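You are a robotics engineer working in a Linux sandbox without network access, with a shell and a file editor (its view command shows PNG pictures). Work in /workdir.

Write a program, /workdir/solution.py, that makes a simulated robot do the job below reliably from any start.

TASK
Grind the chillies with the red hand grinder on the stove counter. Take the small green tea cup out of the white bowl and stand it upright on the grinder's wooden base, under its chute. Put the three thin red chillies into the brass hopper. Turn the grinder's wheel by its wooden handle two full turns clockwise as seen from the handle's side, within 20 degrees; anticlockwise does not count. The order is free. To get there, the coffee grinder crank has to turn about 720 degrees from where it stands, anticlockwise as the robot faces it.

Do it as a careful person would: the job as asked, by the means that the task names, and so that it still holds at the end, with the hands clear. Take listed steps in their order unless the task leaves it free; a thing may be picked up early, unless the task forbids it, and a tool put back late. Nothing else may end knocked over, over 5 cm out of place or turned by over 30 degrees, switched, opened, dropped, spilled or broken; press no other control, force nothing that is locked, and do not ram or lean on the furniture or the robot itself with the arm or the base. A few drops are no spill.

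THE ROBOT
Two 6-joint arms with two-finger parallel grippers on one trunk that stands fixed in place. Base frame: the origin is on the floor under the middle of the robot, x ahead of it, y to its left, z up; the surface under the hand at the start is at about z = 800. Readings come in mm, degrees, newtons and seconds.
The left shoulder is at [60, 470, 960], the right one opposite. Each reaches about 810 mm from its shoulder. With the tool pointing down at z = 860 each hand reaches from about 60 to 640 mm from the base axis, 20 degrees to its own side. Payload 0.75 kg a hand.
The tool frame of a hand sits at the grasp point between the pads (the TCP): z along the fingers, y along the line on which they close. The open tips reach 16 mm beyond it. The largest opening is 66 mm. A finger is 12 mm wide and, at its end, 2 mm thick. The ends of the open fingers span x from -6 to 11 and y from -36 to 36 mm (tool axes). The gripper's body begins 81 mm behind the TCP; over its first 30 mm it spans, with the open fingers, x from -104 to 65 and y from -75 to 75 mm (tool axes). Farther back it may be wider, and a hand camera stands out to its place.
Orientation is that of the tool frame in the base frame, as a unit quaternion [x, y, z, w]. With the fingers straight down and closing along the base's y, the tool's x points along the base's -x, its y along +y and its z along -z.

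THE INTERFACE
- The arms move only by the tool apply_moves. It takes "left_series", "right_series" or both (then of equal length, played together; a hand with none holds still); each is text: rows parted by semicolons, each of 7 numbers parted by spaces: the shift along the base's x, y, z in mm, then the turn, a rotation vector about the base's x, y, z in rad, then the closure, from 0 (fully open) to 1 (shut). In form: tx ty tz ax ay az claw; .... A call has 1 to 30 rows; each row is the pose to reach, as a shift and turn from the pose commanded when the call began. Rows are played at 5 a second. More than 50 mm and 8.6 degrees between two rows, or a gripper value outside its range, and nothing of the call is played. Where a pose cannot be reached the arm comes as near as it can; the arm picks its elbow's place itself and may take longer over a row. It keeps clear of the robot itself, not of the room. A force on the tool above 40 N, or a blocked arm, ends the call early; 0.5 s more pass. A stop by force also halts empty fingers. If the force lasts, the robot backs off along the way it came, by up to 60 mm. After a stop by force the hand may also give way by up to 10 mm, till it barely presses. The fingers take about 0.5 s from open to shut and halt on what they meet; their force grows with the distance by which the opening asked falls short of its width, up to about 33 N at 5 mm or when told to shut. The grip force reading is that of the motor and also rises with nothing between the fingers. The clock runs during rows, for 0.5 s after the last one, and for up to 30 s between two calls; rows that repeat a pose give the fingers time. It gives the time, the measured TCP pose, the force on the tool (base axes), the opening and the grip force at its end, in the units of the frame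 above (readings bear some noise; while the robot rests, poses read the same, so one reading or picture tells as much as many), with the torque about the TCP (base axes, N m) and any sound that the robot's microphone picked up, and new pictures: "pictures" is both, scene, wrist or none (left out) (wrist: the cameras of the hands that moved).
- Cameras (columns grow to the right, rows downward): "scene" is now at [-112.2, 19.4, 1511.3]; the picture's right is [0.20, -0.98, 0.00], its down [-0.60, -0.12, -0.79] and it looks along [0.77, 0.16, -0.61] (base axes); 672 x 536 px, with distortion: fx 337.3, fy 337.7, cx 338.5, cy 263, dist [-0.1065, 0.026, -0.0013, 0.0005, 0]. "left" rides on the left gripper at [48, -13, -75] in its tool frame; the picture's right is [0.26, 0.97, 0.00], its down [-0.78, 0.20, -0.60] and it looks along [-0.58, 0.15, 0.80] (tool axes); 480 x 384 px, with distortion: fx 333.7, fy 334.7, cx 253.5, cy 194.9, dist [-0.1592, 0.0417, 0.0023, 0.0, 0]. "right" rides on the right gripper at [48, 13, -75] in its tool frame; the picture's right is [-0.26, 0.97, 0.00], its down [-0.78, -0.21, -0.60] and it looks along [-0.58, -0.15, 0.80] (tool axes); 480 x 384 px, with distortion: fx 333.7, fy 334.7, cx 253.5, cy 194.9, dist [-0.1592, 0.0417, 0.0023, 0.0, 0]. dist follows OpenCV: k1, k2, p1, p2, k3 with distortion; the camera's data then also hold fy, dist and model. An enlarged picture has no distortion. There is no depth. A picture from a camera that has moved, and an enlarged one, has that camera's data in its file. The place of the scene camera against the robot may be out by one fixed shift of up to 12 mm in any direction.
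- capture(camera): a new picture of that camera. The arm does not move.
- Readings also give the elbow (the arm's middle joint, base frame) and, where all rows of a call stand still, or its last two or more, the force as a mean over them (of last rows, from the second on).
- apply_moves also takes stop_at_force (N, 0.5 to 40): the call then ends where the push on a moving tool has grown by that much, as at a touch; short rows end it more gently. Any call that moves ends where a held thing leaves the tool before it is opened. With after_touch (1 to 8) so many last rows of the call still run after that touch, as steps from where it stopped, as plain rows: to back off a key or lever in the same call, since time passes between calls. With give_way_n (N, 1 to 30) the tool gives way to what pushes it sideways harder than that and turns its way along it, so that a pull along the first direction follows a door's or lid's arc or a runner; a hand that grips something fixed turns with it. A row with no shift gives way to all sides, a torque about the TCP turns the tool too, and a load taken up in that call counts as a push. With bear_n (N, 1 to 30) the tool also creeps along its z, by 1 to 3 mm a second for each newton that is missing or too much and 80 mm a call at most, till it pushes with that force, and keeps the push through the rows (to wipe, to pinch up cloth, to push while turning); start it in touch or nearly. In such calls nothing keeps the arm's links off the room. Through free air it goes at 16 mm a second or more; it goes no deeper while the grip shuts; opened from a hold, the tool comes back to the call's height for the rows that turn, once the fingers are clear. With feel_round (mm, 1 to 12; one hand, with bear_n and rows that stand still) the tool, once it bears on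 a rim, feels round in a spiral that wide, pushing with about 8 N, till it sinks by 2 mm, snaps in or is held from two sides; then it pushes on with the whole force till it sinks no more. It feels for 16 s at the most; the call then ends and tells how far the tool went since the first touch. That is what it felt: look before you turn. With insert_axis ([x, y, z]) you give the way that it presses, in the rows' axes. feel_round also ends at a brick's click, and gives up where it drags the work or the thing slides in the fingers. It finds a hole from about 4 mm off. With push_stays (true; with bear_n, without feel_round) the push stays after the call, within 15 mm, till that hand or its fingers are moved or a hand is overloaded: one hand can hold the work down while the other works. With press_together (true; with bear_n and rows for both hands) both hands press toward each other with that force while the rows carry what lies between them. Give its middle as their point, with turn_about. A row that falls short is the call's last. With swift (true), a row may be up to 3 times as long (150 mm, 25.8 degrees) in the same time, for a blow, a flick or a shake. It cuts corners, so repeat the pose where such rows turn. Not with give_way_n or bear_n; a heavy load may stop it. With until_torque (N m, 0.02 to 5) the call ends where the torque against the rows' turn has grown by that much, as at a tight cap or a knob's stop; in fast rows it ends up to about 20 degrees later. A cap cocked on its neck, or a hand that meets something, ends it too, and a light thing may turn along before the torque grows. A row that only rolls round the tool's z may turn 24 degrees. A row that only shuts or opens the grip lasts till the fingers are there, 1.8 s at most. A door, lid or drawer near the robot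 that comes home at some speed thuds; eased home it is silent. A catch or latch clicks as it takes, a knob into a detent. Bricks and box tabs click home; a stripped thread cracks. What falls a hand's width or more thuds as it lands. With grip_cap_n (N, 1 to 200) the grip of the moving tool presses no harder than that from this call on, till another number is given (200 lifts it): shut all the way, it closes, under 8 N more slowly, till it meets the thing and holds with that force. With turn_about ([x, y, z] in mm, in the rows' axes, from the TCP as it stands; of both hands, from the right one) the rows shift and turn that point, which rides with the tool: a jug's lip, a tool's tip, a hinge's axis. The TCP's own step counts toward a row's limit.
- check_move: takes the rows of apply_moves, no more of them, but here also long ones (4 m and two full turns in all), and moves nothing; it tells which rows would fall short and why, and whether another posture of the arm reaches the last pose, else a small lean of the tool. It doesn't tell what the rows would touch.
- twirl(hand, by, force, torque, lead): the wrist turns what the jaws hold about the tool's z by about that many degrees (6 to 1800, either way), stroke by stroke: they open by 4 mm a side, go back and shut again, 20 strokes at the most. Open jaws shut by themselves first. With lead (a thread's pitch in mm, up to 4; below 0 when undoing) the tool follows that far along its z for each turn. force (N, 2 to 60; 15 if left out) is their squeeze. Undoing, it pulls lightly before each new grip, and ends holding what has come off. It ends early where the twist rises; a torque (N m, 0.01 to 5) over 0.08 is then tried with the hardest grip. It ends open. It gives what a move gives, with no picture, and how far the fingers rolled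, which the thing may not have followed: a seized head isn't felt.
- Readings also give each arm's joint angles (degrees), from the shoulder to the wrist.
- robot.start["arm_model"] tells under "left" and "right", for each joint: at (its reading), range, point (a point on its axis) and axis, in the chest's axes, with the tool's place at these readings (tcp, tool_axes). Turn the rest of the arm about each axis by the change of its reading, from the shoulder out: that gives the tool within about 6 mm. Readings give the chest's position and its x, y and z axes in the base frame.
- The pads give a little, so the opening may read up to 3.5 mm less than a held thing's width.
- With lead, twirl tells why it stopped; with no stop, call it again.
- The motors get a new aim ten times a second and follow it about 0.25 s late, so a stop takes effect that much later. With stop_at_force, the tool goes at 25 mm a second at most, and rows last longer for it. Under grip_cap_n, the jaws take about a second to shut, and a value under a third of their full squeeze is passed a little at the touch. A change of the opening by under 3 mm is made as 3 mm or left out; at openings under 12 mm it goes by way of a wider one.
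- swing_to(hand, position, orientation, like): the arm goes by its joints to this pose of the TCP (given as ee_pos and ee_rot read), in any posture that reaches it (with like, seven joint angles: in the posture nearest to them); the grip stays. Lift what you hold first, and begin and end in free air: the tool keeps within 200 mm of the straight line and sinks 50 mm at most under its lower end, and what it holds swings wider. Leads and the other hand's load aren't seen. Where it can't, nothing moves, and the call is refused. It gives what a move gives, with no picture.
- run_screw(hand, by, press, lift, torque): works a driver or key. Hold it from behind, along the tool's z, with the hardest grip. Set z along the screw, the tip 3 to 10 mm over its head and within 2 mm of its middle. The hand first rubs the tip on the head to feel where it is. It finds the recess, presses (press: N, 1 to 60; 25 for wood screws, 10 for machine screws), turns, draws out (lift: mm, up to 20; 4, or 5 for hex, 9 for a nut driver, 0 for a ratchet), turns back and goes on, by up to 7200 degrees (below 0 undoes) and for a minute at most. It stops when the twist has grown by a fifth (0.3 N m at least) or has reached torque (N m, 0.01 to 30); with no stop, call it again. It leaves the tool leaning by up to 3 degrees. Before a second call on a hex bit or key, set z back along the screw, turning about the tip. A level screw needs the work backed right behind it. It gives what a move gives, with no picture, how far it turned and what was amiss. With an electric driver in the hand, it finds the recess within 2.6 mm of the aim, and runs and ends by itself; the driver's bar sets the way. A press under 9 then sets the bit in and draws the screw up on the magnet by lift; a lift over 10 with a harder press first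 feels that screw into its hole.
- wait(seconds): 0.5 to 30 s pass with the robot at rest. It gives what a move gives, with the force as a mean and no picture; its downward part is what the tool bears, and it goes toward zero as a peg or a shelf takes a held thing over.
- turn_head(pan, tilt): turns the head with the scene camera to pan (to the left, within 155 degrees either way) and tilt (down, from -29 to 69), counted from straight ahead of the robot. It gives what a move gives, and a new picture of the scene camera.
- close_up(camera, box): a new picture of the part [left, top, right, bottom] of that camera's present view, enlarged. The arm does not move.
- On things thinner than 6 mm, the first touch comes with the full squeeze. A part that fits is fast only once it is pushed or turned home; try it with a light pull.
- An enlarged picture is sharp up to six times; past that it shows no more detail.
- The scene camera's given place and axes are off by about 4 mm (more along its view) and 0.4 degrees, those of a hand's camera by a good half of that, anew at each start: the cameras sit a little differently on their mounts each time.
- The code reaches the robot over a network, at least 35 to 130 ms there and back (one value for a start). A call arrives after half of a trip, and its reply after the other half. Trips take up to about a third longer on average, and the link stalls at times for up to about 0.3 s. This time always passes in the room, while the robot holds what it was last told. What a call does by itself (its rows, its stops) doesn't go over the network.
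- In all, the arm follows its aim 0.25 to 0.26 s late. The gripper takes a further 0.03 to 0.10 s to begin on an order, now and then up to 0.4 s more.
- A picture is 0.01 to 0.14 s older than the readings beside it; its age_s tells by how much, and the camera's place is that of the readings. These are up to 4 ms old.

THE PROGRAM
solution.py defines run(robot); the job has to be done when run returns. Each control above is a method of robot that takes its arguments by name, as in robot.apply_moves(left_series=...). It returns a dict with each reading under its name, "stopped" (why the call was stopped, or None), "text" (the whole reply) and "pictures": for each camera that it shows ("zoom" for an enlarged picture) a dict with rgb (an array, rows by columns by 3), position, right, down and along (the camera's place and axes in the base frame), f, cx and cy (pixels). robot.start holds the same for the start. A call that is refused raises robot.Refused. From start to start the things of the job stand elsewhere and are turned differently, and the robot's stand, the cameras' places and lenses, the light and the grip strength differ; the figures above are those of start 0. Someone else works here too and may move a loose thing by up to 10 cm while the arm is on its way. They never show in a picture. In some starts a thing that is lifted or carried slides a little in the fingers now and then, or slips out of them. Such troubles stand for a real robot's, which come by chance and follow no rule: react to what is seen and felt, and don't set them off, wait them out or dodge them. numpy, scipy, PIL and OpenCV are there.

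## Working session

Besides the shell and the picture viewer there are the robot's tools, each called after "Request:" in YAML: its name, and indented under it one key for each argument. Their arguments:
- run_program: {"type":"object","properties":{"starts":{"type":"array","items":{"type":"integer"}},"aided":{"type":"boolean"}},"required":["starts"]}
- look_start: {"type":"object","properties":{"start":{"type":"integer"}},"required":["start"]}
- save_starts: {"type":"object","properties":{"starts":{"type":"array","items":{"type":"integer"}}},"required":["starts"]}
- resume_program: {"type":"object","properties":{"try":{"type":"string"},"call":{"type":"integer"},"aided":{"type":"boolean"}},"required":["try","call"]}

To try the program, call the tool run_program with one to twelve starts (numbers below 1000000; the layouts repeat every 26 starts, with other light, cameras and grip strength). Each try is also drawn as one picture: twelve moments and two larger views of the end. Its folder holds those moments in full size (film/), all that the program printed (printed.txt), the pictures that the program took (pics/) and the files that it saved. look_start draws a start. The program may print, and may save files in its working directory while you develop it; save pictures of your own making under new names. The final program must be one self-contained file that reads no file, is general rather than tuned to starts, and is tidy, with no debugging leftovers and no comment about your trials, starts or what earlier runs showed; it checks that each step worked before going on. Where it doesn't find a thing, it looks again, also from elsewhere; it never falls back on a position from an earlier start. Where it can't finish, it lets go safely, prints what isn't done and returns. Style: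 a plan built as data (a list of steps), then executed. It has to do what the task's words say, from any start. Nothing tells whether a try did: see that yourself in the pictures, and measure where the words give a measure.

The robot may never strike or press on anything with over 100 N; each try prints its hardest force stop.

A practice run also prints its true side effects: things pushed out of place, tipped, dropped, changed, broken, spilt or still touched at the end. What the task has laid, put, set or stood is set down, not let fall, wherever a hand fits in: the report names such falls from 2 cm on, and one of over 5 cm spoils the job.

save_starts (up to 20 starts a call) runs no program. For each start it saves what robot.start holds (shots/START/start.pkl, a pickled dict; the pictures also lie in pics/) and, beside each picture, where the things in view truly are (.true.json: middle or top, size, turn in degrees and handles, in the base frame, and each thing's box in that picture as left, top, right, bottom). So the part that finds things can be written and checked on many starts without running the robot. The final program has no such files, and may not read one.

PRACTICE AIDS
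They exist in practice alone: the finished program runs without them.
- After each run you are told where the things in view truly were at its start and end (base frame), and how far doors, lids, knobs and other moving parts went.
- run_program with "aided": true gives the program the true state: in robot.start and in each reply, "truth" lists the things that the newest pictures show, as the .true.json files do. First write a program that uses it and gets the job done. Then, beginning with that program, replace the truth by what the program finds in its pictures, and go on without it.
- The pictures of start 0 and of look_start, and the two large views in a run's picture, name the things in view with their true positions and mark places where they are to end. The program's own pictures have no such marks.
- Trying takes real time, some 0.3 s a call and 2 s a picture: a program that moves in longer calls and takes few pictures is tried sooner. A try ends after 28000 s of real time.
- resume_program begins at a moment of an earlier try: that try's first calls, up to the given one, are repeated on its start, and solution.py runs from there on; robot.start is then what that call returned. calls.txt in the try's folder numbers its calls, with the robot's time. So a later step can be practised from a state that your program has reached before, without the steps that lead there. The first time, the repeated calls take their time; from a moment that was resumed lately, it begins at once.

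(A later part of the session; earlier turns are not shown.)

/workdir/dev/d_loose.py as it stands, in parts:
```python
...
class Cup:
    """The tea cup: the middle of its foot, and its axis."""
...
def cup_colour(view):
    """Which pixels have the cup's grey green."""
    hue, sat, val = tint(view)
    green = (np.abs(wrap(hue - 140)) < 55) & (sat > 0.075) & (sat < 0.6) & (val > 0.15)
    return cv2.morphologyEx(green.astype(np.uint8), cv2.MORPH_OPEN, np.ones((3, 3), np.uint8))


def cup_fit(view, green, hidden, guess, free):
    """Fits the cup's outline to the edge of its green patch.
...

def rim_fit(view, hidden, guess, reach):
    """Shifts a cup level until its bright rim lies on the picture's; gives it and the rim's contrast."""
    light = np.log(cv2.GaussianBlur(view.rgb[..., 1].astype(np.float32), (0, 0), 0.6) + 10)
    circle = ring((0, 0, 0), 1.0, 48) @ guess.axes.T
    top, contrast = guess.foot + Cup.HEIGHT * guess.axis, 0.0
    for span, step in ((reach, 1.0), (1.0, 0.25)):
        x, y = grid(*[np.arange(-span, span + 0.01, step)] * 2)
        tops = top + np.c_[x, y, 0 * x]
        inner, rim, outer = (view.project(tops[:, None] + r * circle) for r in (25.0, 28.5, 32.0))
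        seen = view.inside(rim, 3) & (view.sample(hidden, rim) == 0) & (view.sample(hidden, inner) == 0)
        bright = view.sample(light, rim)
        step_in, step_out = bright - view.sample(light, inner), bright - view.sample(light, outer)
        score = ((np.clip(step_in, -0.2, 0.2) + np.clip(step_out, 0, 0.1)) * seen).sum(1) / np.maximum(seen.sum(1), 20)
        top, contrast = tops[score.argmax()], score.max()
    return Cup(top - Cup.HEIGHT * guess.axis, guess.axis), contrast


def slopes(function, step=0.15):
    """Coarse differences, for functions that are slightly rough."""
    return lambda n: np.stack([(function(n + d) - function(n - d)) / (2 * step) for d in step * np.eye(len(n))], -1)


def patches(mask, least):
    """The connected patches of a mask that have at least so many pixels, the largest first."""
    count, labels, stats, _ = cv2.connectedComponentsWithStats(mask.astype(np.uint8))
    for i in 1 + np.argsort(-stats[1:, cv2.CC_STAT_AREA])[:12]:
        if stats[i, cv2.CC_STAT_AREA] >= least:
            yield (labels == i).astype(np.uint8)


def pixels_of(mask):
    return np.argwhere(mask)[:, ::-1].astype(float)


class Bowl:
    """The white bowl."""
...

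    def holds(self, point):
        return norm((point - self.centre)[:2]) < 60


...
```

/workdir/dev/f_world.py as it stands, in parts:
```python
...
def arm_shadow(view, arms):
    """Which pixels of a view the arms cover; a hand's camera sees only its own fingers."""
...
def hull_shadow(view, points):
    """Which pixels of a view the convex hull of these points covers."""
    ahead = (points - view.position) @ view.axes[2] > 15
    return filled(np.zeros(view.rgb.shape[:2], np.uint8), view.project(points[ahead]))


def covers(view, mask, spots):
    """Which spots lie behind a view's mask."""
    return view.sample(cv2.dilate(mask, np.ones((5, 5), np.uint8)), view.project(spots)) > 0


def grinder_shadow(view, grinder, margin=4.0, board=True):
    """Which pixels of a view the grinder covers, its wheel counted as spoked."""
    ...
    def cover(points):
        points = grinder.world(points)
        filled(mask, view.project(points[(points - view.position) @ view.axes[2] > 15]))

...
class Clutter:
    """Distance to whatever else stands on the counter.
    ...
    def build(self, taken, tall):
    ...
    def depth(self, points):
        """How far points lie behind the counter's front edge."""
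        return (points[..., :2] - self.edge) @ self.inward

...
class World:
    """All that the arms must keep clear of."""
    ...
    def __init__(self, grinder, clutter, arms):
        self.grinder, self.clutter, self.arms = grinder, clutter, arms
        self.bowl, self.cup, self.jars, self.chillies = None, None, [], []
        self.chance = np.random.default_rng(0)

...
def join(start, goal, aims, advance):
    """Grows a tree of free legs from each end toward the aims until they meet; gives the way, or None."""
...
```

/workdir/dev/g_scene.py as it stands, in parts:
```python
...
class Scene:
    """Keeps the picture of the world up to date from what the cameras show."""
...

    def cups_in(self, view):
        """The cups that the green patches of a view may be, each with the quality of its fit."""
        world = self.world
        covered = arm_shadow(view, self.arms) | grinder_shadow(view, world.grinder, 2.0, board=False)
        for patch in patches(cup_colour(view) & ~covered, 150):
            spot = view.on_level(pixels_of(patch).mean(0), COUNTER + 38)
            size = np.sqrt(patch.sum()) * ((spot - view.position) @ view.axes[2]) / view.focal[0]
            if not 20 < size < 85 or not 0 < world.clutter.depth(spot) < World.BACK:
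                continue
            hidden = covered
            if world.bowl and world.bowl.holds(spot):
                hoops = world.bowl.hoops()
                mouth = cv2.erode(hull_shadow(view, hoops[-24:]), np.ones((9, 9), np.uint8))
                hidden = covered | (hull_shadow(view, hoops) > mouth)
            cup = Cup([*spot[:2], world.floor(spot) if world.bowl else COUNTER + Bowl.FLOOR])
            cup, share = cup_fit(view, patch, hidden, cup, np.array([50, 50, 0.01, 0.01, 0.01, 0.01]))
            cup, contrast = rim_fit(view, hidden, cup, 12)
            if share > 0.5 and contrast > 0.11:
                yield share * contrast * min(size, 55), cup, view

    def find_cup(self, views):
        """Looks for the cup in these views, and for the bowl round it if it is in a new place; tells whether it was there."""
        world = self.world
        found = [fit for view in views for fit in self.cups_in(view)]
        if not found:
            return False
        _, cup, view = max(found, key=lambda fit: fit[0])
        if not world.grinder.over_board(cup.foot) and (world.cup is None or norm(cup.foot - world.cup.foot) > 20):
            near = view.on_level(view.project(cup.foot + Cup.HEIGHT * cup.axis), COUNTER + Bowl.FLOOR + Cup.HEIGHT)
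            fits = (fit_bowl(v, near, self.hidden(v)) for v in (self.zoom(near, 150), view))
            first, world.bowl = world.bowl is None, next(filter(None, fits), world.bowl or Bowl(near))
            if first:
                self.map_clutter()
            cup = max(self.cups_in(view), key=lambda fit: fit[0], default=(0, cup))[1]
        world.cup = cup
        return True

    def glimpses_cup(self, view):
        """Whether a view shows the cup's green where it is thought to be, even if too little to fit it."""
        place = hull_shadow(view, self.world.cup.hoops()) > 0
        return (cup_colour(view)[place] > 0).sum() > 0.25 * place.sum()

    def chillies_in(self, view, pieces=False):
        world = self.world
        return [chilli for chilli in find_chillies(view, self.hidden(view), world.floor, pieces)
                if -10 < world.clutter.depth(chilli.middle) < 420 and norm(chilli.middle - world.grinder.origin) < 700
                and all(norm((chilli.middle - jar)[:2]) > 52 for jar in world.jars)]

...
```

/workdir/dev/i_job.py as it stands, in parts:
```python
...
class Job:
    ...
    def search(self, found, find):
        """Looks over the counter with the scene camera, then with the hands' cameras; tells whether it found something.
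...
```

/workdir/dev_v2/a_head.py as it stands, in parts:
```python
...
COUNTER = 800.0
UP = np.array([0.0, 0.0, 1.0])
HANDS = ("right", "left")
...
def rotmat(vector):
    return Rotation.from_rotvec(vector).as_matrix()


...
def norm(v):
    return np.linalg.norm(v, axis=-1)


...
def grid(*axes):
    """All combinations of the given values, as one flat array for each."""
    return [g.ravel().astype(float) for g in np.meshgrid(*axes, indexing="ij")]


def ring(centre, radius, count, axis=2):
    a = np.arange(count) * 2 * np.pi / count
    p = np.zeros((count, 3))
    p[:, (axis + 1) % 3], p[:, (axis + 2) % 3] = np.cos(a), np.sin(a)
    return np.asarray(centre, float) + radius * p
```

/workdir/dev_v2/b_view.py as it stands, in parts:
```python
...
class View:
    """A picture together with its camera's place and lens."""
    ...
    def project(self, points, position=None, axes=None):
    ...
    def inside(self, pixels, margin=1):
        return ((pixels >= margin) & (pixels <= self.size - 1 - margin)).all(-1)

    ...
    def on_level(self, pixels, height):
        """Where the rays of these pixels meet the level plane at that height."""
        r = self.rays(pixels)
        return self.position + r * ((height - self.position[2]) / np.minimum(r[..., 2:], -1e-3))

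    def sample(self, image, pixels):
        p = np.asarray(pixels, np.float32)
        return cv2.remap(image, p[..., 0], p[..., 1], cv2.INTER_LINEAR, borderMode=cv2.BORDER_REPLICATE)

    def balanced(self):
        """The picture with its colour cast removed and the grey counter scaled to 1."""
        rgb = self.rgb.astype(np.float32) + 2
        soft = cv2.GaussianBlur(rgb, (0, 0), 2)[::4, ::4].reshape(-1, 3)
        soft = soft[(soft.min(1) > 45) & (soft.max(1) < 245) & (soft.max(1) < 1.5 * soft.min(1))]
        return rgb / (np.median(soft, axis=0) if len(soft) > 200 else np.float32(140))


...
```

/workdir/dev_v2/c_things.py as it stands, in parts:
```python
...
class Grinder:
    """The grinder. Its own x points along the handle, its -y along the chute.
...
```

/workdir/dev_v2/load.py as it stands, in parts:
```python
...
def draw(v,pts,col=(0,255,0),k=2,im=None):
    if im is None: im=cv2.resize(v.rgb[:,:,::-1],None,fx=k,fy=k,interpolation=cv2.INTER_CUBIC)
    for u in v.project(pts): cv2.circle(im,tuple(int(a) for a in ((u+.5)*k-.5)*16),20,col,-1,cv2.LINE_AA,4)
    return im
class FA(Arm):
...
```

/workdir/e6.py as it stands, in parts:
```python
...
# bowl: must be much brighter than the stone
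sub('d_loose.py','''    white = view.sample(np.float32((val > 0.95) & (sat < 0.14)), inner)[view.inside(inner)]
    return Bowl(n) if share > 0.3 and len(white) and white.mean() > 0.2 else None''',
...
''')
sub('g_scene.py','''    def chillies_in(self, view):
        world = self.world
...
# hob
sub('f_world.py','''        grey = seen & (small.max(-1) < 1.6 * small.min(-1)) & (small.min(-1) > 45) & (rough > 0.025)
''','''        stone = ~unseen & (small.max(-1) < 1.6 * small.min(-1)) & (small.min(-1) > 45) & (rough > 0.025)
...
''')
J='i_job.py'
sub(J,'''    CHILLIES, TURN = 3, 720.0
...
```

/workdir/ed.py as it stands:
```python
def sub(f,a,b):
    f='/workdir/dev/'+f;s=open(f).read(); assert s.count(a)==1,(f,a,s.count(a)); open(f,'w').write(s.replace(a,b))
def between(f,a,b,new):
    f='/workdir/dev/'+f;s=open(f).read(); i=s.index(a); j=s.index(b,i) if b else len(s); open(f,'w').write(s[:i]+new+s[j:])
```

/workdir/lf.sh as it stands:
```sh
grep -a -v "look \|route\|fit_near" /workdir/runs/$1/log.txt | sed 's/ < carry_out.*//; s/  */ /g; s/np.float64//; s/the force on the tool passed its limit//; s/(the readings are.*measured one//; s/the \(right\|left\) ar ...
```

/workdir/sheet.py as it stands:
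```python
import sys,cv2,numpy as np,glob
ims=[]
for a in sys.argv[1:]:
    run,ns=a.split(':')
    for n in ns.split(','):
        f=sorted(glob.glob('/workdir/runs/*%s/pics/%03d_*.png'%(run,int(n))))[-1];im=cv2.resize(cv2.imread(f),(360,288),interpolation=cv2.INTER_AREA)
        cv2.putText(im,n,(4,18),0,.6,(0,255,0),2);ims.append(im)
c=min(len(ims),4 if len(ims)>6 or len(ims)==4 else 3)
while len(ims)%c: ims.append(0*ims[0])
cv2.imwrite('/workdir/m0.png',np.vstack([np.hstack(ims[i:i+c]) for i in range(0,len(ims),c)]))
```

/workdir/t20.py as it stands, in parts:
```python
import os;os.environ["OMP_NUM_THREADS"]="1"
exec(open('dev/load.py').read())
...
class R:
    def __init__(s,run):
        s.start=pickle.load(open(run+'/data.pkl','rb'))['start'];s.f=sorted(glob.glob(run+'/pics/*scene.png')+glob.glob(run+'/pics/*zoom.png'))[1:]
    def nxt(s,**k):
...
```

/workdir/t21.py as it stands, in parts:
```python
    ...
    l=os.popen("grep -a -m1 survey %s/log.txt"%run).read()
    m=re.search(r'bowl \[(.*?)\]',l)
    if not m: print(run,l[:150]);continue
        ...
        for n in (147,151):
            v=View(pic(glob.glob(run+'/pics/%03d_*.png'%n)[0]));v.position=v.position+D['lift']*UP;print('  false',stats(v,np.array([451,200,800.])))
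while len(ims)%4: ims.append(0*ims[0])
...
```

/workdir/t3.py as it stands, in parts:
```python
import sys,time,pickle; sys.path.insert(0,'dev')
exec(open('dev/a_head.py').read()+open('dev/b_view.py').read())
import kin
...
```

```bash
cd /workdir; ls runs | tail -8; sh lf.sh 015_start32 1 400 190 | awk '/read_wheel/{p=1} p{print}' | head -120
```

```text
014_start9
015_start26
015_start27
015_start28
015_start32
015_start35
015_start44
015_start50
132 283 read_wheel True 0.276122123003006 
132 283 prepare right 3.0 way [] z [ 92 -15 -34] at [447 19 885] onward (array([ 393.6, -109.6, 800. ]), -9) 
137 327 settle at [447.2 19.8 885.9] off [-0.1 -0.3 -0.2] f [-10.3 -22.1 4.9] 
138 328 grip ('right', (0,), 36.0) 
139 329 FORCE right [-9.9, -27.3, 2.0]
139 329 TROUBLE stopped in row 3 (right hand):  at 40 N  < play < follow < go < drag_grinder < prepare
143 331 read_wheel True 0.9031136929988861 
143 331 prepare right 1.7 way [] z [ 92 -14 -34] at [445 18 885] onward (array([ 392.3, -111.3, 800. ]), -9) 
148 370 settle at [445.7 18.3 885.9] off [-1. -0.1 0.2] f [ -9.8 -21.1 3.9] 
149 371 grip ('right', (0,), 36.2) 
150 372 FORCE right [-10.4, -27.0, 1.5]
150 372 TROUBLE stopped in row 3 (right hand):  at 40 N  < play < follow < go < drag_grinder < prepare
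154 374 read_wheel True 0.7656248807907104 
154 374 prepare right 1.7 way [] z [ 93 -13 -34] at [444 16 885] onward (array([ 391.3, -113.3, 800. ]), -8) 
159 413 settle at [444.3 16.4 885.9] off [-0.8 -0.6 -0.2] f [ -9.1 -20.2 4.6] 
160 414 grip ('right', (0,), 36.2) 
161 421 FORCE right [11.9, 30.8, -11.7]
168 432 prepare 112 r100:-15/30 l160:-15/315 l210:-15/30 r270:15/210 r330:15/255 r400:0/330 r470:0/60 l520:-15/330 l570:-15/30 r630:15/210 r690:15/255 r719:-15/330 
168 432 prepare 112 r100:-15/30 l160:-15/315 l210:-15/30 r270:15/210 r330:15/255 r400:0/330 r470:0/60 l520:-15/330 l570:-15/30 r630:15/210 r690:15/255 r719:-15/330 (177s)
172 444 settle at [ 496.3 -169.7 962.8] off [-0.4 0.3 -1.1] f [-3.3 -3.4 -9.4] 
173 447 grip ('right', (0, 12), 20.2) (7s)
175 460 FORCE right [-22.7, -22.4, -14.1]
176 460 FORCE right [-22.1, -21.9, -13.9]
178 464 stroke right 1 1-101 (78s)
186 482 FORCE left [-23.8, 20.1, -7.8]
187 483 FORCE left [-24.3, 21.7, -7.6]
188 484 FORCE left [24.5, -21.1, 3.6]
189 485 FORCE left [25.0, -20.7, 4.4]
189 485 settle at [ 502.6 -68.9 1045.1] off [ 0.6 0.7 -0.7] f [ 25. -20.7 4.4] (7s)
190 488 grip ('left', (0, 12), 23.5) (6s)
194 499 stroke left -1 101-161 (78s)
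200 509 FORCE left [-23.0, 16.3, -4.2]
200 509 settle at [514.6 -4.5 990.5] off [ 1.2 -0.8 0.3] f [-23. 16.3 -4.2] 
201 512 grip ('left', (0, 12), 21.4) (7s)
204 521 stroke left 1 161-211 (49s)
209 536 settle at [513.9 -11.4 918.5] off [0.2 0.7 0.6] f [-20.4 -12.1 4.8] 
210 540 grip ('right', (0, 12), 21.1) (6s)
213 548 stroke right 1 211-271 (56s)
218 559 settle at [488.8 -84.6 877.2] off [-1.1 -0.3 0.3] f [-14.9 -7.7 5.8] 
219 562 grip ('right', (0, 12), 20.2) (6s)
222 570 stroke right -1 271-331 (48s)
227 583 settle at [ 485.7 -157.1 920.5] off [ 0.2 0.4 -1.1] f [-12.1 -4.7 6.2] 
228 586 grip ('right', (0, 12), 20.4) (6s)
232 598 stroke right 1 331-401 (63s)
235 604 settle at [ 498.7 -148.7 1017.5] off [ 0.4 -0.1 -1. ] f [-13.7 -5.2 4.5] 
236 608 grip ('right', (0, 12), 20.2) (7s)
238 616 FORCE right [-24.7, -16.8, -9.6]
239 617 FORCE right [-23.2, -16.5, -9.2]
240 619 stroke right 1 401-471 (49s)
247 636 FORCE left [-23.7, 21.3, -7.5]
248 638 settle at [ 504.2 -54.7 1041.1] off [-0.5 -0.4 -1.1] f [ 0.6 -2.8 4.3] 
249 641 grip ('left', (0, 12), 21.1) (8s)
252 650 stroke left -1 471-521 (67s)
255 655 TROUBLE the left arm cannot move so: row 7 steps farther than a row can; nothing moved < play < follow < move < reach < stroke
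257 655 read_wheel True 521.5925538092852 
257 655 prepare 39 l571:-15/30 r631:15/210 r691:15/255 r719:-15/330 
261 665 settle at [514.7 -4.1 989.3] off [-0.3 -0.1 -0.5] f [-18.2 15.5 -2.5] 
262 668 grip ('left', (0, 12), 21.4) (6s)
265 677 stroke left 1 522-572 (46s)
269 691 settle at [513.8 -12.1 917.5] off [-1. -0.1 -0.9] f [-20.1 -12.5 5.8] 
270 694 grip ('right', (0, 12), 21.4) (7s)
273 702 stroke right 1 572-632 (55s)
278 715 settle at [488.7 -85.8 877.2] off [-0.8 -0.4 -0.5] f [-15.9 -8.1 4.3] 
279 718 grip ('right', (0, 12), 20.2) (7s)
282 726 FORCE right [-26.4, -12.2, -6.3]
282 726 stroke right -1 632-692 (58s)
288 741 settle at [ 497.4 -159.6 921.6] off [ 1. -0.1 -1. ] f [-10.3 -3.6 7.5] 
289 744 grip ('right', (0, 12), 20.6) (7s)
292 751 stroke right 1 692-720 (54s)
294 755 read_wheel True 721.49349167943 
294 755 prepare left 2.9 way [] z [ 93 -10 -34] at [397 -72 885] onward (array([436.8, -8.9, 800. ]), -9) 
300 768 settle at [397.6 -72.7 885.9] off [-0.1 1. 0.1] f [-8.2 22.1 5.6] 
301 770 grip ('left', (0,), 36.0) (4s)
302 771 TROUBLE stopped in row 4 (left hand):  at 40 N  < play < follow < go < drag_grinder < put_back
304 774 prepare left 1.7 way [] z [ 93 -12 -34] at [397 -71 885] onward (array([436.8, -8.9, 800. ]), -9) 
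309 782 settle at [397.1 -71.6 885.9] off [-0.2 1. -1.2] f [-7.9 20.8 4.9] 
310 784 grip ('left', (0,), 36.0) (5s)
311 785 TROUBLE stopped in row 4 (left hand):  at 40 N  < play < follow < go < drag_grinder < put_back
313 787 prepare left 1.7 way [] z [ 92 -14 -34] at [396 -70 885] onward (array([436.8, -8.9, 800. ]), -9) 
319 796 settle at [396.8 -70.1 885.9] off [-0.1 -0.8 0.1] f [-6.3 21.1 4.3] 
320 798 grip ('left', (0,), 35.8) 
321 799 TROUBLE stopped in row 4 (left hand):  at 40 N  < play < follow < go < drag_grinder < put_back
323 801 prepare left 1.7 way [] z [ 92 -16 -34] at [396 -68 885] onward (array([436.8, -8.9, 800. ]), -9) 
326 806 TROUBLE the grinder has been moved < expect_grinder < reach < drag_grinder < put_back
335 814 find_chillies [] 
335 814 find_cup True [ 384.2 -147.2 818. ] 
335 814 END
```

```bash
cd /workdir; for s in 35 50; do echo == $s; sh lf.sh 015_start$s 1 400 150 | awk '/read_wheel/{if(n)exit} /prepare.*(39|43)\] z/{n=1} n{print}' | grep -v FORCE; done; for s in 27 28; do echo == $s;  sh lf.sh 015_start$s 1 400 170 | grep -B5 -A2 "TROUBLE"; done
```

```text
== 35
114 245 prepare right 20.9 way [52, 0, 39] z [ 77 12 -61] at [ 741 -192 859] onward [433.9 116.4 800. ] (15s)
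118 266 find_cup False [ 745.9 -192. 814. ] 
120 270 settle at [ 724.9 -195.5 872.8] off [ 0.5 -0.7 -0.3] f [-23.5 -12.8 3.6] 
121 270 find_cup False [ 745.9 -192. 814. ] 
121 270 TROUBLE the cup is no longer there < take_cup < stand_cup
131 277 find_cup True [ 746.3 -192. 814. ] 
131 277 prepare right 22.0 way [52, 0, 39] z [ 70 34 -61] at [ 742 -193 859] onward [433.9 116.4 800. ] (21s)
134 299 find_cup False [ 746.3 -192. 814. ] 
135 302 settle at [ 727.1 -201.2 872.8] off [-0.4 0.4 0.8] f [-26.3 -10. 2.6] 
136 302 find_cup False [ 746.3 -192. 814. ] 
136 302 TROUBLE the cup is no longer there < take_cup < stand_cup
146 309 find_cup True [ 745.2 -192.8 814. ] 
146 309 prepare right 22.2 way [52, 0, 43] z [ 77 12 -61] at [ 741 -193 863] onward [433.9 116.4 800. ] (16s)
149 332 find_cup False [ 745.2 -192.8 814. ] 
150 335 settle at [ 724.1 -196.1 876.8] off [ 0.5 -0.2 -0. ] f [-25.1 -12.5 2.1] 
151 335 find_cup False [ 745.2 -192.8 814. ] 
151 335 TROUBLE the cup is no longer there < take_cup < stand_cup
161 342 find_cup True [ 745.7 -192.7 814. ] 
161 342 prepare right 23.0 way [52, 0, 43] z [ 59 51 -61] at [ 742 -195 863] onward [433.9 116.4 800. ] (17s)
164 366 find_cup True [ 750.2 -190.7 814. ] 
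166 370 settle at [ 734.1 -204.7 876.8] off [ 0.6 -0.5 0.4] f [-29.3 -7.7 1.8] 
167 370 find_cup False [ 750.2 -190.7 814. ] 
172 376 settle at [ 747.2 -193.3 863.3] off [0.9 0.5 0.8] f [33.9 9.9 -5.6] (11s)
173 378 grip ('right', (0, 18), 56.7) (4s)
179 397 settle at [430.2 115. 863.3] off [-0.4 -0.5 -1.5] f [-11.1 -28.4 2.7] 
183 404 find_cup True [425.6 116.9 800. ] 
183 404 prepare left 2.0 way [46, 0, 39] z [-50 -50 -69] at [427 119 845] onward None 
189 422 find_cup True [424.4 116.3 800. ] 
194 430 settle at [438. 129.8 860.9] off [ 0.9 -0.7 1. ] f [19.8 -7.8 -5.4] (10s)
195 430 find_cup False [424.4 116.3 800. ] 
196 432 settle at [426.8 118.7 845.7] off [0.7 0.2 0.6] f [ 3.7 -0.8 5.5] 
197 434 grip ('left', (0, 18), 53.9) (5s)
202 440 settle at [494.8 -8.4 877.7] off [ 0. 1. -0.1] f [-20. 15. 1.3] 
206 446 find_cup True [493.1 -9.3 818. ] 
214 452 find_chillies [] 
214 452 find_cup True [493. -11.5 818. ] 
== 50
 70 162 prepare right 8.0 way [31, 180, 39] z [ 51 2 -85] at [ 679 -228 857] onward [395.4 114.9 800. ] (29s)
 74 192 find_cup True [ 684.2 -227.3 814.6] 
 76 196 settle at [ 667.2 -228.2 877.2] off [0.3 0.5 0.5] f [-24.7 -11.4 0.9] 
 77 196 find_cup True [ 685.1 -227.5 814. ] 
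 79 199 settle at [ 679.4 -227.8 857.7] off [ 0. 0. -0.1] f [5.9 3.8 5.4] 
 80 200 grip ('right', (0, 18), 58.3) (4s)
 82 207 TROUBLE stopped in row 5 (right hand): the held thing left the tool; the commanded pose is now the measured one < play < follow < move < leave
 94 217 find_cup False None 
 96 223 find_cup False None 
 98 228 find_cup False None 
100 231 find_cup False None 
105 236 find_cup True [ 663.7 -263.6 814. ] 
105 236 prepare right 20.4 way [31, 0, 43] z [ 23 45 -85] at [ 663 -264 864] onward [395.4 114.9 800. ] (24s)
111 271 find_cup True [ 675.4 -264.7 814. ] 
116 278 settle at [ 669.5 -276. 883.1] off [-0.8 -1. -0.7] f [4.1 0.8 1.6] (8s)
117 278 find_cup False [ 675.4 -264.7 814. ] 
120 282 settle at [ 674.7 -266. 864.3] off [0.2 0.4 0.8] f [-29.9 -4.7 1.3] (6s)
121 286 grip ('right', (0, 18), 0.0) (9s)
123 289 TROUBLE the fingers did not close on the cup < take_cup < stand_cup
131 294 find_cup False None 
133 299 find_cup False None 
135 303 find_cup False None 
138 315 find_cup False None 
141 320 find_cup True [ 695.8 -243.8 814. ] 
141 320 prepare right 10.2 way [34, 180, 39] z [ 55 -1 -82] at [ 689 -243 857] onward [395.4 114.9 800. ] (24s)
144 348 find_cup False [ 695.8 -243.8 814. ] 
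149 356 settle at [ 677.5 -243.3 875.6] off [-1.1 0.1 -1.5] f [-21.7 -9.9 -1.3] (10s)
150 356 find_cup False [ 695.8 -243.8 814. ] 
155 361 settle at [ 689.8 -243.6 857.4] off [-0.4 -0.6 1.1] f [13.1 5.1 -6.4] (10s)
156 365 grip ('right', (0, 18), 3.4) (12s)
158 368 TROUBLE the fingers did not close on the cup < take_cup < stand_cup
167 374 find_cup True [ 694.2 -256.8 814. ] 
167 374 prepare right 16.3 way [37, 0, 43] z [ 59 -8 -79] at [ 692 -256 864] onward [395.4 114.9 800. ] (25s)
170 404 find_cup True [ 694.1 -257.1 814. ] 
172 408 settle at [ 678.8 -255. 881.7] off [ 0.6 -0.3 0.3] f [-20.5 -9.5 2.4] 
173 408 find_cup True [ 696.4 -256.9 814. ] 
177 413 settle at [ 694.2 -256.6 864.1] off [-0.2 -0.6 -0.6] f [19.4 8.5 -5. ] (7s)
178 414 grip ('right', (0, 18), 58.7) 
185 435 settle at [393.4 113.8 864.1] off [-0.6 -0.9 -1.4] f [ -8.9 -23.6 0.5] 
189 441 find_cup True [390.3 111.3 800. ] 
197 466 prepare left 1.0 way [49, 0, 39] z [ -4 -75 -65] at [390 114 845] onward None (76s)
200 476 find_cup True [390.5 112. 800. ] 
205 483 settle at [391.6 132.2 859.9] off [0.5 0.4 1. ] f [13.5 -5.9 -7.4] (9s)
206 483 find_cup True [390.3 109.9 800. ] 
211 489 settle at [390.5 113.6 845.5] off [-0.1 -0.7 0.8] f [10.9 -9.1 -6.9] (10s)
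212 491 grip ('left', (0, 18), 54.3) (4s)
218 497 settle at [432.3 -14.8 877.5] off [ 1.1 -0.1 -0.6] f [-15.2 13.1 2.4] 
222 503 find_cup True [432.5 -15.1 818. ] 
230 510 find_chillies [] 
230 510 find_cup True [433.5 -16.2 818. ] 
== 27
 62 162 settle at [ 385.1 121.7 1086. ] off [-0.4 -0.2 -1.3] f [ 15.8 -16.4 8.7] 
 63 164 settle at [ 387.5 119.7 1050.3] off [0.7 0.3 2.7] f [ 17.5 -16.9 8.2] 
 65 169 prepare right 18.8 way [20, 180, -18, 32] z [ -2 34 -93] at [ 498 -161 816] onward None (11s)
 72 193 settle at [ 499.6 -168.6 836.7] off [-0.5 -0. 0.8] f [2.5 2.9 5.8] 
 73 195 settle at [ 499.1 -161.1 814.1] off [0.4 0.3 1.5] f [-14.8 -9.2 4. ] 
 75 198 TROUBLE stopped in row 1 (right hand):  at 40 N  < play < grip < take_chilli < feed_chilli
 78 203 prepare right 15.8 way [20, 180, -18, 32] z [ -2 34 -93] at [ 498 -161 816] onward None (11s)
 84 219 settle at [ 509.7 -168.8 836.7] off [-0.4 0. 0.7] f [2.3 1.7 5.5] 
== 28
 48 134 FORCE left [14.5, -25.9, -8.4]
 49 134 grip ('left', (17,), 16.8) 
 51 137 settle at [ 465.8 -133.5 815.7] off [ 0.1 -1.4 3.5] f [-6. 11.4 8.2] 
 53 140 grip ('left', (0, 10), 6.0) (6s)
 58 155 settle at [ 539. 90.8 1080.8] off [-1.3 -0.1 0.8] f [ 1.7 -2.5 6.6] 
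 60 158 TROUBLE stopped in row 2 (left hand): the held thing left the tool; the commanded pose is now the measured one < play < settle < go < drop_chilli < leave_chilli
 63 163 prepare left 5.6 way [10, 180, -18, 32] z [-17 -1 -98] at [353 209 816] onward None 
 69 176 settle at [357.5 210.4 838.2] off [-0. 0.1 -0.8] f [-10.7 7.1 3.4] 
--
115 265 FORCE right [-21.2, -14.8, 10.9]
115 265 settle at [626.2 -91.8 859.3] off [0.5 1.9 4.6] f [-21.2 -14.8 10.9] (13s)
116 267 grip ('right', (0, 18), 58.4) (5s)
119 278 FORCE right [-7.4, -27.1, 0.9]
122 281 FORCE right [-13.8, -33.4, 2.0]
123 282 TROUBLE stopped in row 3 (right hand):  at 40 N  < play < settle < go < leave_cup < stand_cup
125 285 FORCE right [9.7, 29.6, -4.4]
128 288 FORCE right [-15.0, -33.2, 1.4]
```

```bash
cd /workdir; cat > pn.py <<'E'
# pn.py run n1,n2 -> pic numbers of the hand looks logged at those call numbers
import sys,glob,re,os
def pn(run,ns):
    L=[int(l.split()[0]) for l in open('/workdir/runs/%s/log.txt'%run,errors='ignore') if ' look ' in l]
    P=[int(os.path.basename(f)[:3]) for f in sorted(glob.glob('/workdir/runs/%s/pics/*.png'%run)) if re.search('left|right',f[-10:])][2:]
    return [P[L.index(int(n))] for n in ns]
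if __name__=='__main__':
    os.system('python3 sheet.py '+' '.join('%s:%s'%(a.split(':')[0],','.join(map(str,pn(a.split(':')[0],a.split(':')[1].split(','))))) for a in sys.argv[1:]))
E
python3 pn.py 015_start35:118,121,164,167 015_start50:96,105,111,117,135,141,144,170
```

```text
Traceback (most recent call last):
  File "/workdir/pn.py", line 8, in <module>
    os.system('python3 sheet.py '+' '.join('%s:%s'%(a.split(':')[0],','.join(map(str,pn(a.split(':')[0],a.split(':')[1].split(','))))) for a in sys.argv[1:]))
                                  ~~~~~~~~^^^^^^^^^^^^^^^^^^^^^^^^^^^^^^^^^^^^^^^^^^^^^^^^^^^^^^^^^^^^^^^^^^^^^^^^^^^^^^^^^^^^^^^^^^^^^^^^^^^^^^^^^^^^^^^^^^^
  File "/workdir/pn.py", line 8, in <genexpr>
    os.system('python3 sheet.py '+' '.join('%s:%s'%(a.split(':')[0],','.join(map(str,pn(a.split(':')[0],a.split(':')[1].split(','))))) for a in sys.argv[1:]))
                                                                                     ~~^^^^^^^^^^^^^^^^^^^^^^^^^^^^^^^^^^^^^^^^^^^^
  File "/workdir/pn.py", line 6, in pn
    return [P[L.index(int(n))] for n in ns]
              ~~~~~~~^^^^^^^^
ValueError: 105 is not in list
```

View /workdir/m0.png

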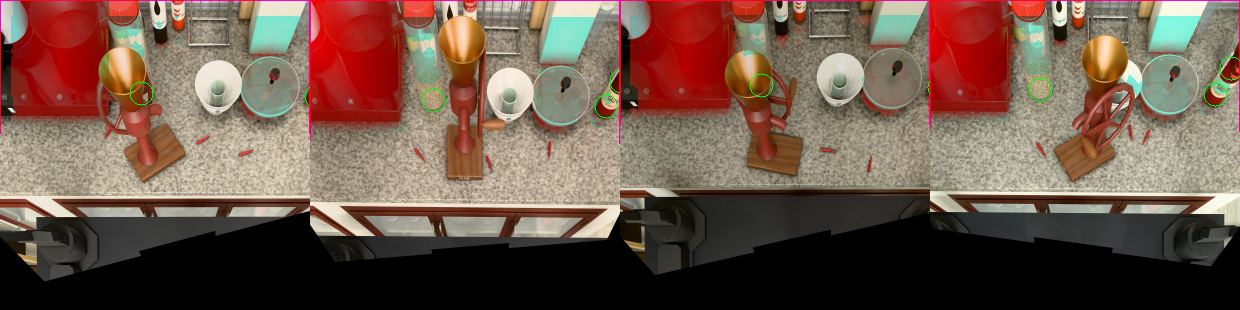

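```bash
cd /workdir; sed -i 's/P\[L.index(int(n))\]/P[max(i for i,l in enumerate(L) if l<=int(n))]/' pn.py; python3 pn.py 015_start35:118,121,164,167 015_start50:96,105,111,117,135,141,144,170
```

```text
(no output)
```

View /workdir/m0.png

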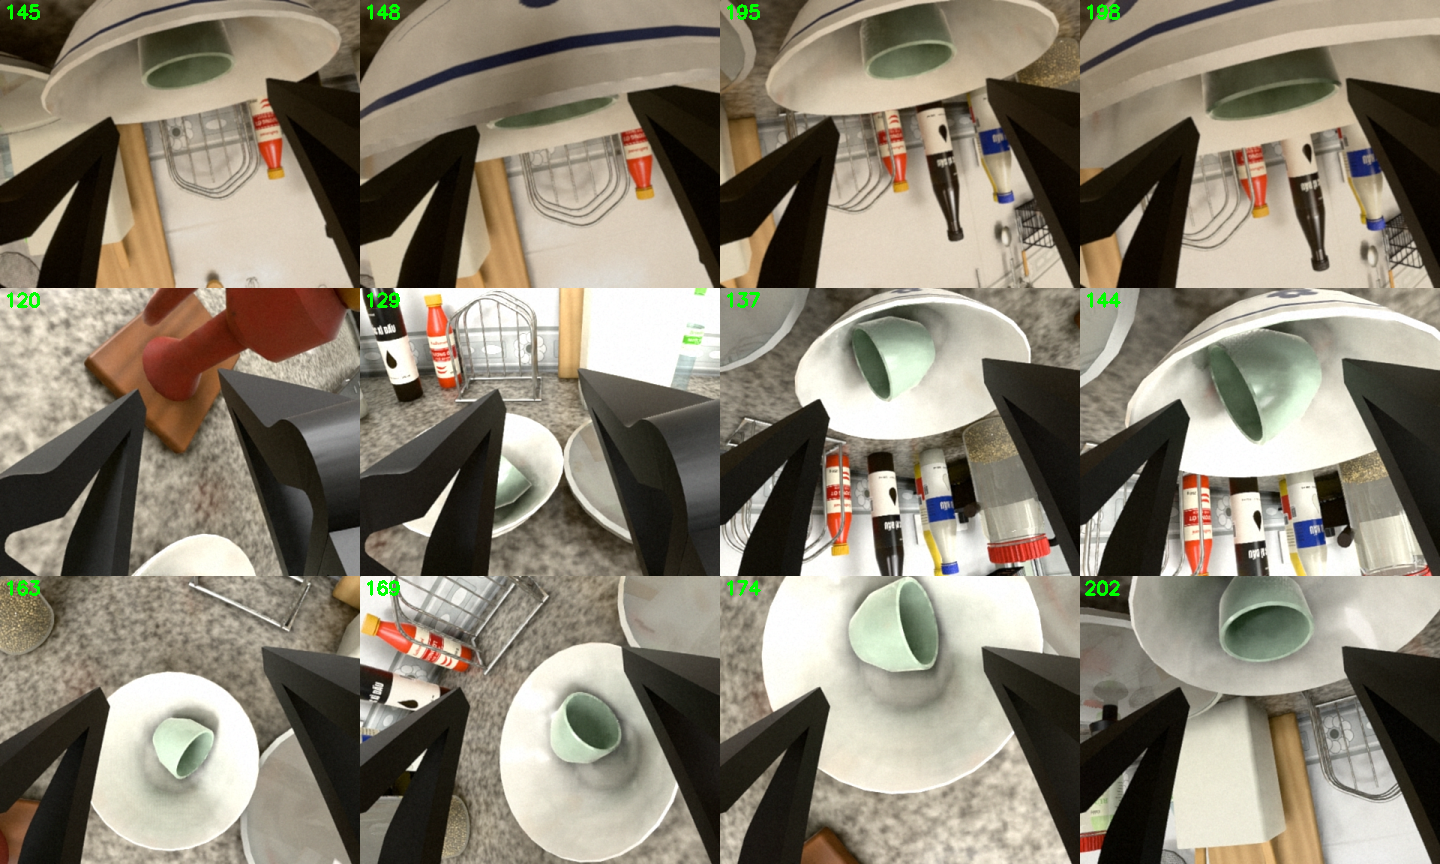

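```bash
cd /workdir; sh lf.sh 015_start32 1 400 150 | grep -B4 -A3 "left the tool" | grep -v FORCE; cat > rp.py <<'E'
import os;os.environ["OMP_NUM_THREADS"]="1"
exec(open('/workdir/dev/load.py').read())
import re
def pic(f):
    d=json.load(open(f[:-4]+'.json'));d['rgb']=cv2.imread(f)[...,::-1];return d
class Replay:
    """Scene of a finished run; view(n) gives picture n placed as the run placed it."""
    def __init__(s,run,bowl=None):
        s.dir='/workdir/runs/'+run;D=s.D=pickle.load(open(s.dir+'/data.pkl','rb'));st=D['start']
        s.arms=[FA(h,st) for h in HANDS];log=open(s.dir+'/log.txt',errors='ignore').read()
        m=re.search(r'survey \[(.*?)\] (\S+) angle.*bowl (.*)',log);o=np.array(m.group(1).split(),float)
        g=Grinder(*o[:2],float(m.group(2)),0.0)
        C=Clutter.__new__(Clutter);C.corner=D['counter'][0];C.inward=np.array([1.,0]);C.edge=np.array([200.,0]);C.build(D['height']>0,D['height']>240)
        S=s.S=Scene.__new__(Scene);S.arms=s.arms;S.world=s.W=World(g,C,s.arms)
        b=re.match(r'\[(.*?)\]',m.group(3));s.W.bowl=Bowl(np.array(b.group(1).split(),float)) if b else bowl and Bowl(bowl)
        s.hand=[int(os.path.basename(f)[:3]) for f in sorted(glob.glob(s.dir+'/pics/*.png')) if re.search('left|right',f[-10:])][2:]
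    def view(s,n):
        f=glob.glob(s.dir+'/pics/%03d_*.png'%n)[0]
        for a in s.arms: a.q=a.rest
        if n in s.hand:
            _,h,q,w,e,nu,p,ax=s.D['views'][s.hand.index(n)];a=s.arms[HANDS.index(h)];a.q,a.width,a.errors,a.nudge=q,w,e,nu
            v=View(pic(f),a);v.position,v.axes=p,ax
        else:
            v=View(pic(f));v.position=v.position+s.D['lift']*UP
        return v
def sheet(ims,c=4,f='m0.png'):
    ims=[cv2.resize(i,(360,288),interpolation=cv2.INTER_AREA) for i in ims]
    while len(ims)%c: ims.append(0*ims[0])
    cv2.imwrite('/workdir/'+f,np.vstack([np.hstack(ims[i:i+c]) for i in range(0,len(ims),c)]))
E
cat > t25.py <<'E'
exec(open('rp.py').read())
R=Replay('015_start35');print(R.W.bowl.centre);ims=[]
for n in (145,148,195,198):
    v=R.view(n);im=v.rgb[...,::-1].copy();g=cup_colour(v)
    hoops=R.W.bowl.hoops();mouth=cv2.erode(hull_shadow(v,hoops[-24:]),np.ones((9,9),np.uint8));hid=hull_shadow(v,hoops)>mouth
    im[g>0]=(0,255,0);im[hid]//=2;ims.append(draw(v,Cup([750,-191,814]).hoops(),(0,0,255),1,im))
    print(n,g.sum(),[(round(q,2),c.foot) for q,c,_ in R.S.cups_in(v)])
sheet(ims)
E
python3 t25.py; grep -a -m2 "survey\|find_cup True" runs/015_start50/log.txt | cut -c1-200; ls runs/015_start50/pics | grep png | sed -n 30,62p | tr '\n' ' ' | sed 's/.png//g'
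```

```text
 90 227 settle at [ 673.9 -141.1 864. ] off [ 0.3 -1. -0. ] f [-20.6 -11.4 1.7] (8s)
 91 229 grip ('right', (0, 18), 54.7) (5s)
 92 232 TROUBLE stopped in row 11 (right hand): the held thing left the tool; the commanded pose is now the measured one < play < follow < go < take_c
105 242 find_cup True [ 661.7 -134.6 814. ] 
105 242 prepare right 11.5 way [37, 0, 43] z [ 53 27 -79] at [ 659 -135 864] onward None 
[ 743.2 -190.8  800. ]
145 4756 []
148 2848 []
195 6852 []
198 6833 []
 10     1 find_cup True [ 685.5 -228.1  814. ] (13s)
 10     1 survey [455.4 -65.1 800. ] -153.6 angle -0.7970361113548279 lift -2.4 jars [[730, 66, 1027], [826, -706, 1045], [728, -636, 1045]] bowl [ 682.7 -226.3  800. ] (28s)
095_right 098_right 111_zoom 112_zoom 113_zoom 114_zoom 115_zoom 116_zoom 117_zoom 120_right 122_right 124_right 129_right 130_zoom 136_zoom 137_right 144_right 153_zoom 154_zoom 155_zoom 156_zoom 157_zoom 158_zoom 159_zoom 161_right 163_right 167_right 169_right 170_zoom 173_zoom 174_right 180_right 191_zoom 
```

View /workdir/m0.png

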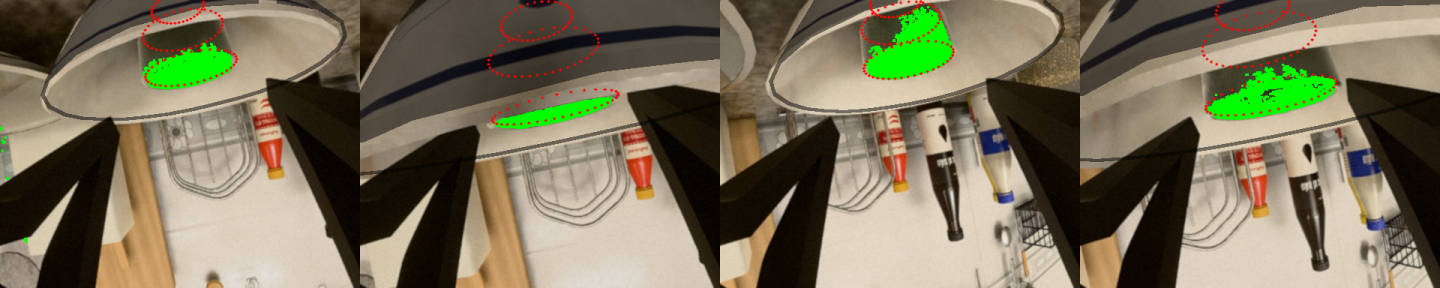

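```bash
cd /workdir; cat > e7.py <<'E'
from ed import *
D='d_loose.py'
between(D,'''def rim_fit(''','''def slopes(''','''def rim_contrast(view, hidden, tops, axes):
    """How well a cup's bright rim stands out in a view, for each place and set of axes that it may have."""
    light = np.log(cv2.GaussianBlur(view.rgb[..., 1].astype(np.float32), (0, 0), 0.6) + 10)
    circle = ring((0, 0, 0), 1.0, 48) @ np.swapaxes(axes, -1, -2)
    inner, rim, outer = (view.project(tops[:, None] + r * circle) for r in (25.0, 28.5, 32.0))
    seen = view.inside(rim, 3) & (view.sample(hidden, rim) == 0) & (view.sample(hidden, inner) == 0)
    bright = view.sample(light, rim)
    step_in, step_out = bright - view.sample(light, inner), bright - view.sample(light, outer)
    return ((np.clip(step_in, -0.2, 0.2) + np.clip(step_out, 0, 0.1)) * seen).sum(1) / np.maximum(seen.sum(1), 20)


def rim_fit(view, hidden, guess, reach):
    """Shifts a cup level until its rim lies on the picture's; gives it and the rim's contrast."""
    top, contrast = guess.foot + Cup.HEIGHT * guess.axis, 0.0
    for span, step in ((reach, 1.0), (1.0, 0.25)):
        x, y = grid(*[np.arange(-span, span + 0.01, step)] * 2)
        tops = top + np.c_[x, y, 0 * x]
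        score = rim_contrast(view, hidden, tops, guess.axes)
        top, contrast = tops[score.argmax()], score.max()
    return Cup(top - Cup.HEIGHT * guess.axis, guess.axis), contrast


def fallen_fit(view, green, hidden, spot, ground):
    """The cup that best explains a green patch near spot, resting in any attitude; and the quality of the fit.

    ground(points) gives the height of what lies under them."""
    edge, ways = pixels_of(green > cv2.erode(green, None, borderValue=0)), ring((0, 0, 0), 1.0, 32)[:, :2].T
    extent, tips = (edge @ ways).max(0) + 0.5, edge[(edge @ ways).argmax(0)]
    plain = view.inside(tips, 3) & ~covers_pixels(view, hidden, tips[None])[0]
    shape, scale = Cup(-UP * Cup.HEIGHT / 2).hoops(20), view.focal[0] / norm(spot - view.position)

    def rated(n):
        """Each row of n holds the middle's x and y, how far it is off the ground, and the lean as a rotation."""
        axes = rotmat(np.radians(np.c_[n[:, 3:], 0 * n[:, 0]]))
        hoops = n[:, None, :3] + shape @ axes.transpose(0, 2, 1)
        lift = ((ground(hoops) - hoops[..., 2]).max(1) + n[:, 2])[:, None] * UP
        beyond = ((view.project(hoops + lift[:, None]) @ ways).max(1) - extent) / scale
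        miss = np.minimum(np.where(plain, np.abs(beyond), np.maximum(-beyond, 0)), 6).mean(1)
        tops = n[:, :3] + lift + axes[..., 2] * Cup.HEIGHT / 2
        open_to_view = ((view.position - tops) * axes[..., 2]).sum(1) > 0.1 * norm(view.position - tops)
        rim = np.where(open_to_view, rim_contrast(view, hidden, tops, axes), 0.1)
        return 10 * rim - miss - (n[:, 2] / 6) ** 2, tops, axes[..., 2]

    chance = np.random.default_rng(0)
    n = np.r_[spot[:2], 0, 0, 0] + chance.uniform(-1, 1, (4000, 5)) * (14, 14, 2, 105, 105)
    for size in 0.75 ** np.arange(10):
        n = n[np.argsort(-rated(n)[0])[:int(15 + 100 * size)]]
        n = np.vstack([n, np.repeat(n, 12, 0) + size * chance.normal(0, (3, 3, 2, 9, 9), (12 * len(n), 5))])
    quality, top, axis = max(zip(*rated(n)), key=lambda fit: fit[0])
    return Cup(top - Cup.HEIGHT * axis, axis), quality * (plain.mean() > 0.45)


''')
sub(D,'''    def holds(self, point):''','''    def ground(self, points):
        """The height of its inside under these points."""
        return COUNTER + np.interp(norm((points - self.centre)[..., :2]), (28, 46, 65, 81), (14, 26, 48, 72))

    def holds(self, point):''')
F='f_world.py'
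sub(F,'''def covers(view, mask, spots):
    """Which spots lie behind a view's mask."""
    return view.sample(cv2.dilate(mask, np.ones((5, 5), np.uint8)), view.project(spots)) > 0
''','''def covers(view, mask, spots):
    """Which spots lie behind a view's mask."""
    return view.touches(mask, view.project(spots))
''')
sub(D,'~covers_pixels(view, hidden, tips[None])[0]','~view.touches(hidden, tips[None])[0]')
sub('b_view.py','''    def balanced(self):''','''    def touches(self, mask, pixels):
        """Which pixels lie on a mask or right beside it."""
        return self.sample(cv2.dilate(mask, np.ones((5, 5), np.uint8)), pixels) > 0

    def balanced(self):''')
sub(F,'''        self.chance = np''','''        self.cup_fell = False
        self.chance = np''')
G='g_scene.py'
between(G,'''    def cups_in(self, view):''','''    def find_cup(self, views):''','''    def hiding_cup(self, view, spot):
        """Which pixels of a view the arms, the grinder and, for a cup in it, the bowl's near wall cover."""
        bowl, mask = self.world.bowl, arm_shadow(view, self.arms) | grinder_shadow(view, self.world.grinder, 2.0, False)
        if spot is not None and bowl and bowl.holds(spot):
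            mouth = cv2.erode(hull_shadow(view, bowl.hoops()[-24:]), np.ones((9, 9), np.uint8))
            mask |= hull_shadow(view, bowl.hoops()) > mouth
        return mask

    def cups_in(self, view):
        """The cups that the green patches of a view may be, each with the quality of its fit."""
        world = self.world
        for patch in patches(cup_colour(view) & ~self.hiding_cup(view, None), 150):
            spot = view.on_level(pixels_of(patch).mean(0), COUNTER + 38)
            size = np.sqrt(patch.sum()) * ((spot - view.position) @ view.axes[2]) / view.focal[0]
            if not 20 < size < 85 or not 0 < world.clutter.depth(spot) < World.BACK:
                continue
            hidden, floor = self.hiding_cup(view, spot), world.floor(spot) if world.bowl else COUNTER + Bowl.FLOOR
            if world.cup_fell:
                ground = world.bowl.ground if world.bowl.holds(spot) else lambda points: floor
                middle = view.on_level(pixels_of(patch).mean(0), floor + 28)
                cup, quality = fallen_fit(view, patch, hidden, middle, ground)
                if quality > 0.2 and cup.axis[2] < 0.98:
                    yield 0.1 * quality * min(size, 55), cup, view
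                    continue
            cup, share = cup_fit(view, patch, hidden, Cup([*spot[:2], floor]), np.array([50, 50] + [0.01] * 4))
            cup, contrast = rim_fit(view, hidden, cup, 12)
            if share > 0.5 and contrast > 0.11:
                yield share * contrast * min(size, 55), cup, view

''')
between(G,'''    def glimpses_cup(''','''    def chillies_in(''','''    def glimpse_cup(self, view):
        """Whether the cup may be where it is thought to be, if a view shows too little of it for a full fit."""
        cup, green = self.world.cup, cup_colour(view)
        hidden = self.hiding_cup(view, cup.middle)
        parts = [green[hull_shadow(view, hoops) > hidden] for hoops in (cup.hoops(), cup.hoops()[-36:])]
        if len(parts[0]) > 400 and all(part.sum() <= 0.3 * len(part) for part in parts):
            return False
        fitted, contrast = rim_fit(view, hidden, cup, 10)
        self.world.cup = fitted if contrast > 0.15 and cup.upright else cup
        return True

''')
sub('i_job.py','glimpses_cup','glimpse_cup')
E
python3 e7.py; cat > t25.py <<'E'
exec(open('rp.py').read())
ims=[]
R=Replay('015_start35')
for n in (145,148,195,198):
    v=R.view(n);R.W.cup=Cup([745.9,-192,814]);print(n,R.S.glimpse_cup(v),R.W.cup.foot)
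R=Replay('015_start50');R.W.cup_fell=True
for n in (95,98,129,130,137,144,163,167,169,174,180,202):
    v=R.view(n);t=time.time();f=list(R.S.cups_in(v));im=v.rgb[...,::-1].copy()
    for q,c,_ in f: draw(v,c.hoops(),(0,0,255),1,im)
    ims.append(im);print(n,[(round(q,1),c.middle,np.int32(100*c.axis)) for q,c,_ in f],'%.1fs'%(time.time()-t))
sheet(ims)
E
python3 t25.py
```

```text
145 True [ 755.1 -192.2  814. ]
148 True [ 745.9 -192.   814. ]
195 True [ 749.9 -190.2  814. ]
198 True [ 755.4 -185.   814. ]
95 [(np.float64(6.6), array([ 693.3, -224.2,  841.9]), array([-52, -20,  82], dtype=int32))] 0.3s
98 [(np.float64(14.9), array([ 685.1, -227.5,  836.5]), array([ 0,  0, 99], dtype=int32))] 0.4s
129 [(np.float64(3.1), array([ 663.7, -263.6,  836.5]), array([ 0,  0, 99], dtype=int32))] 0.4s
130 [(np.float64(1.9), array([ 679.3, -241.7,  844. ]), array([ 62, -67,  39], dtype=int32))] 0.3s
137 [(np.float64(4.2), array([ 675.4, -264.7,  836.5]), array([ 0,  0, 99], dtype=int32))] 0.4s
144 [] 0.4s
163 [(np.float64(8.3), array([ 700.5, -233. ,  843.7]), array([-15, -92,  33], dtype=int32))] 0.3s
167 [(np.float64(8.6), array([ 700. , -232.6,  842.7]), array([-13, -93,  33], dtype=int32))] 0.3s
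169 [(np.float64(8.9), array([ 699.1, -234.2,  842.6]), array([-12, -92,  34], dtype=int32))] 0.3s
174 [(np.float64(6.4), array([ 700.7, -232.9,  841.2]), array([-15, -92,  33], dtype=int32))] 0.4s
180 [] 0.5s
202 [(np.float64(13.0), array([ 694.1, -257.1,  836.5]), array([ 0,  0, 99], dtype=int32))] 0.5s
```

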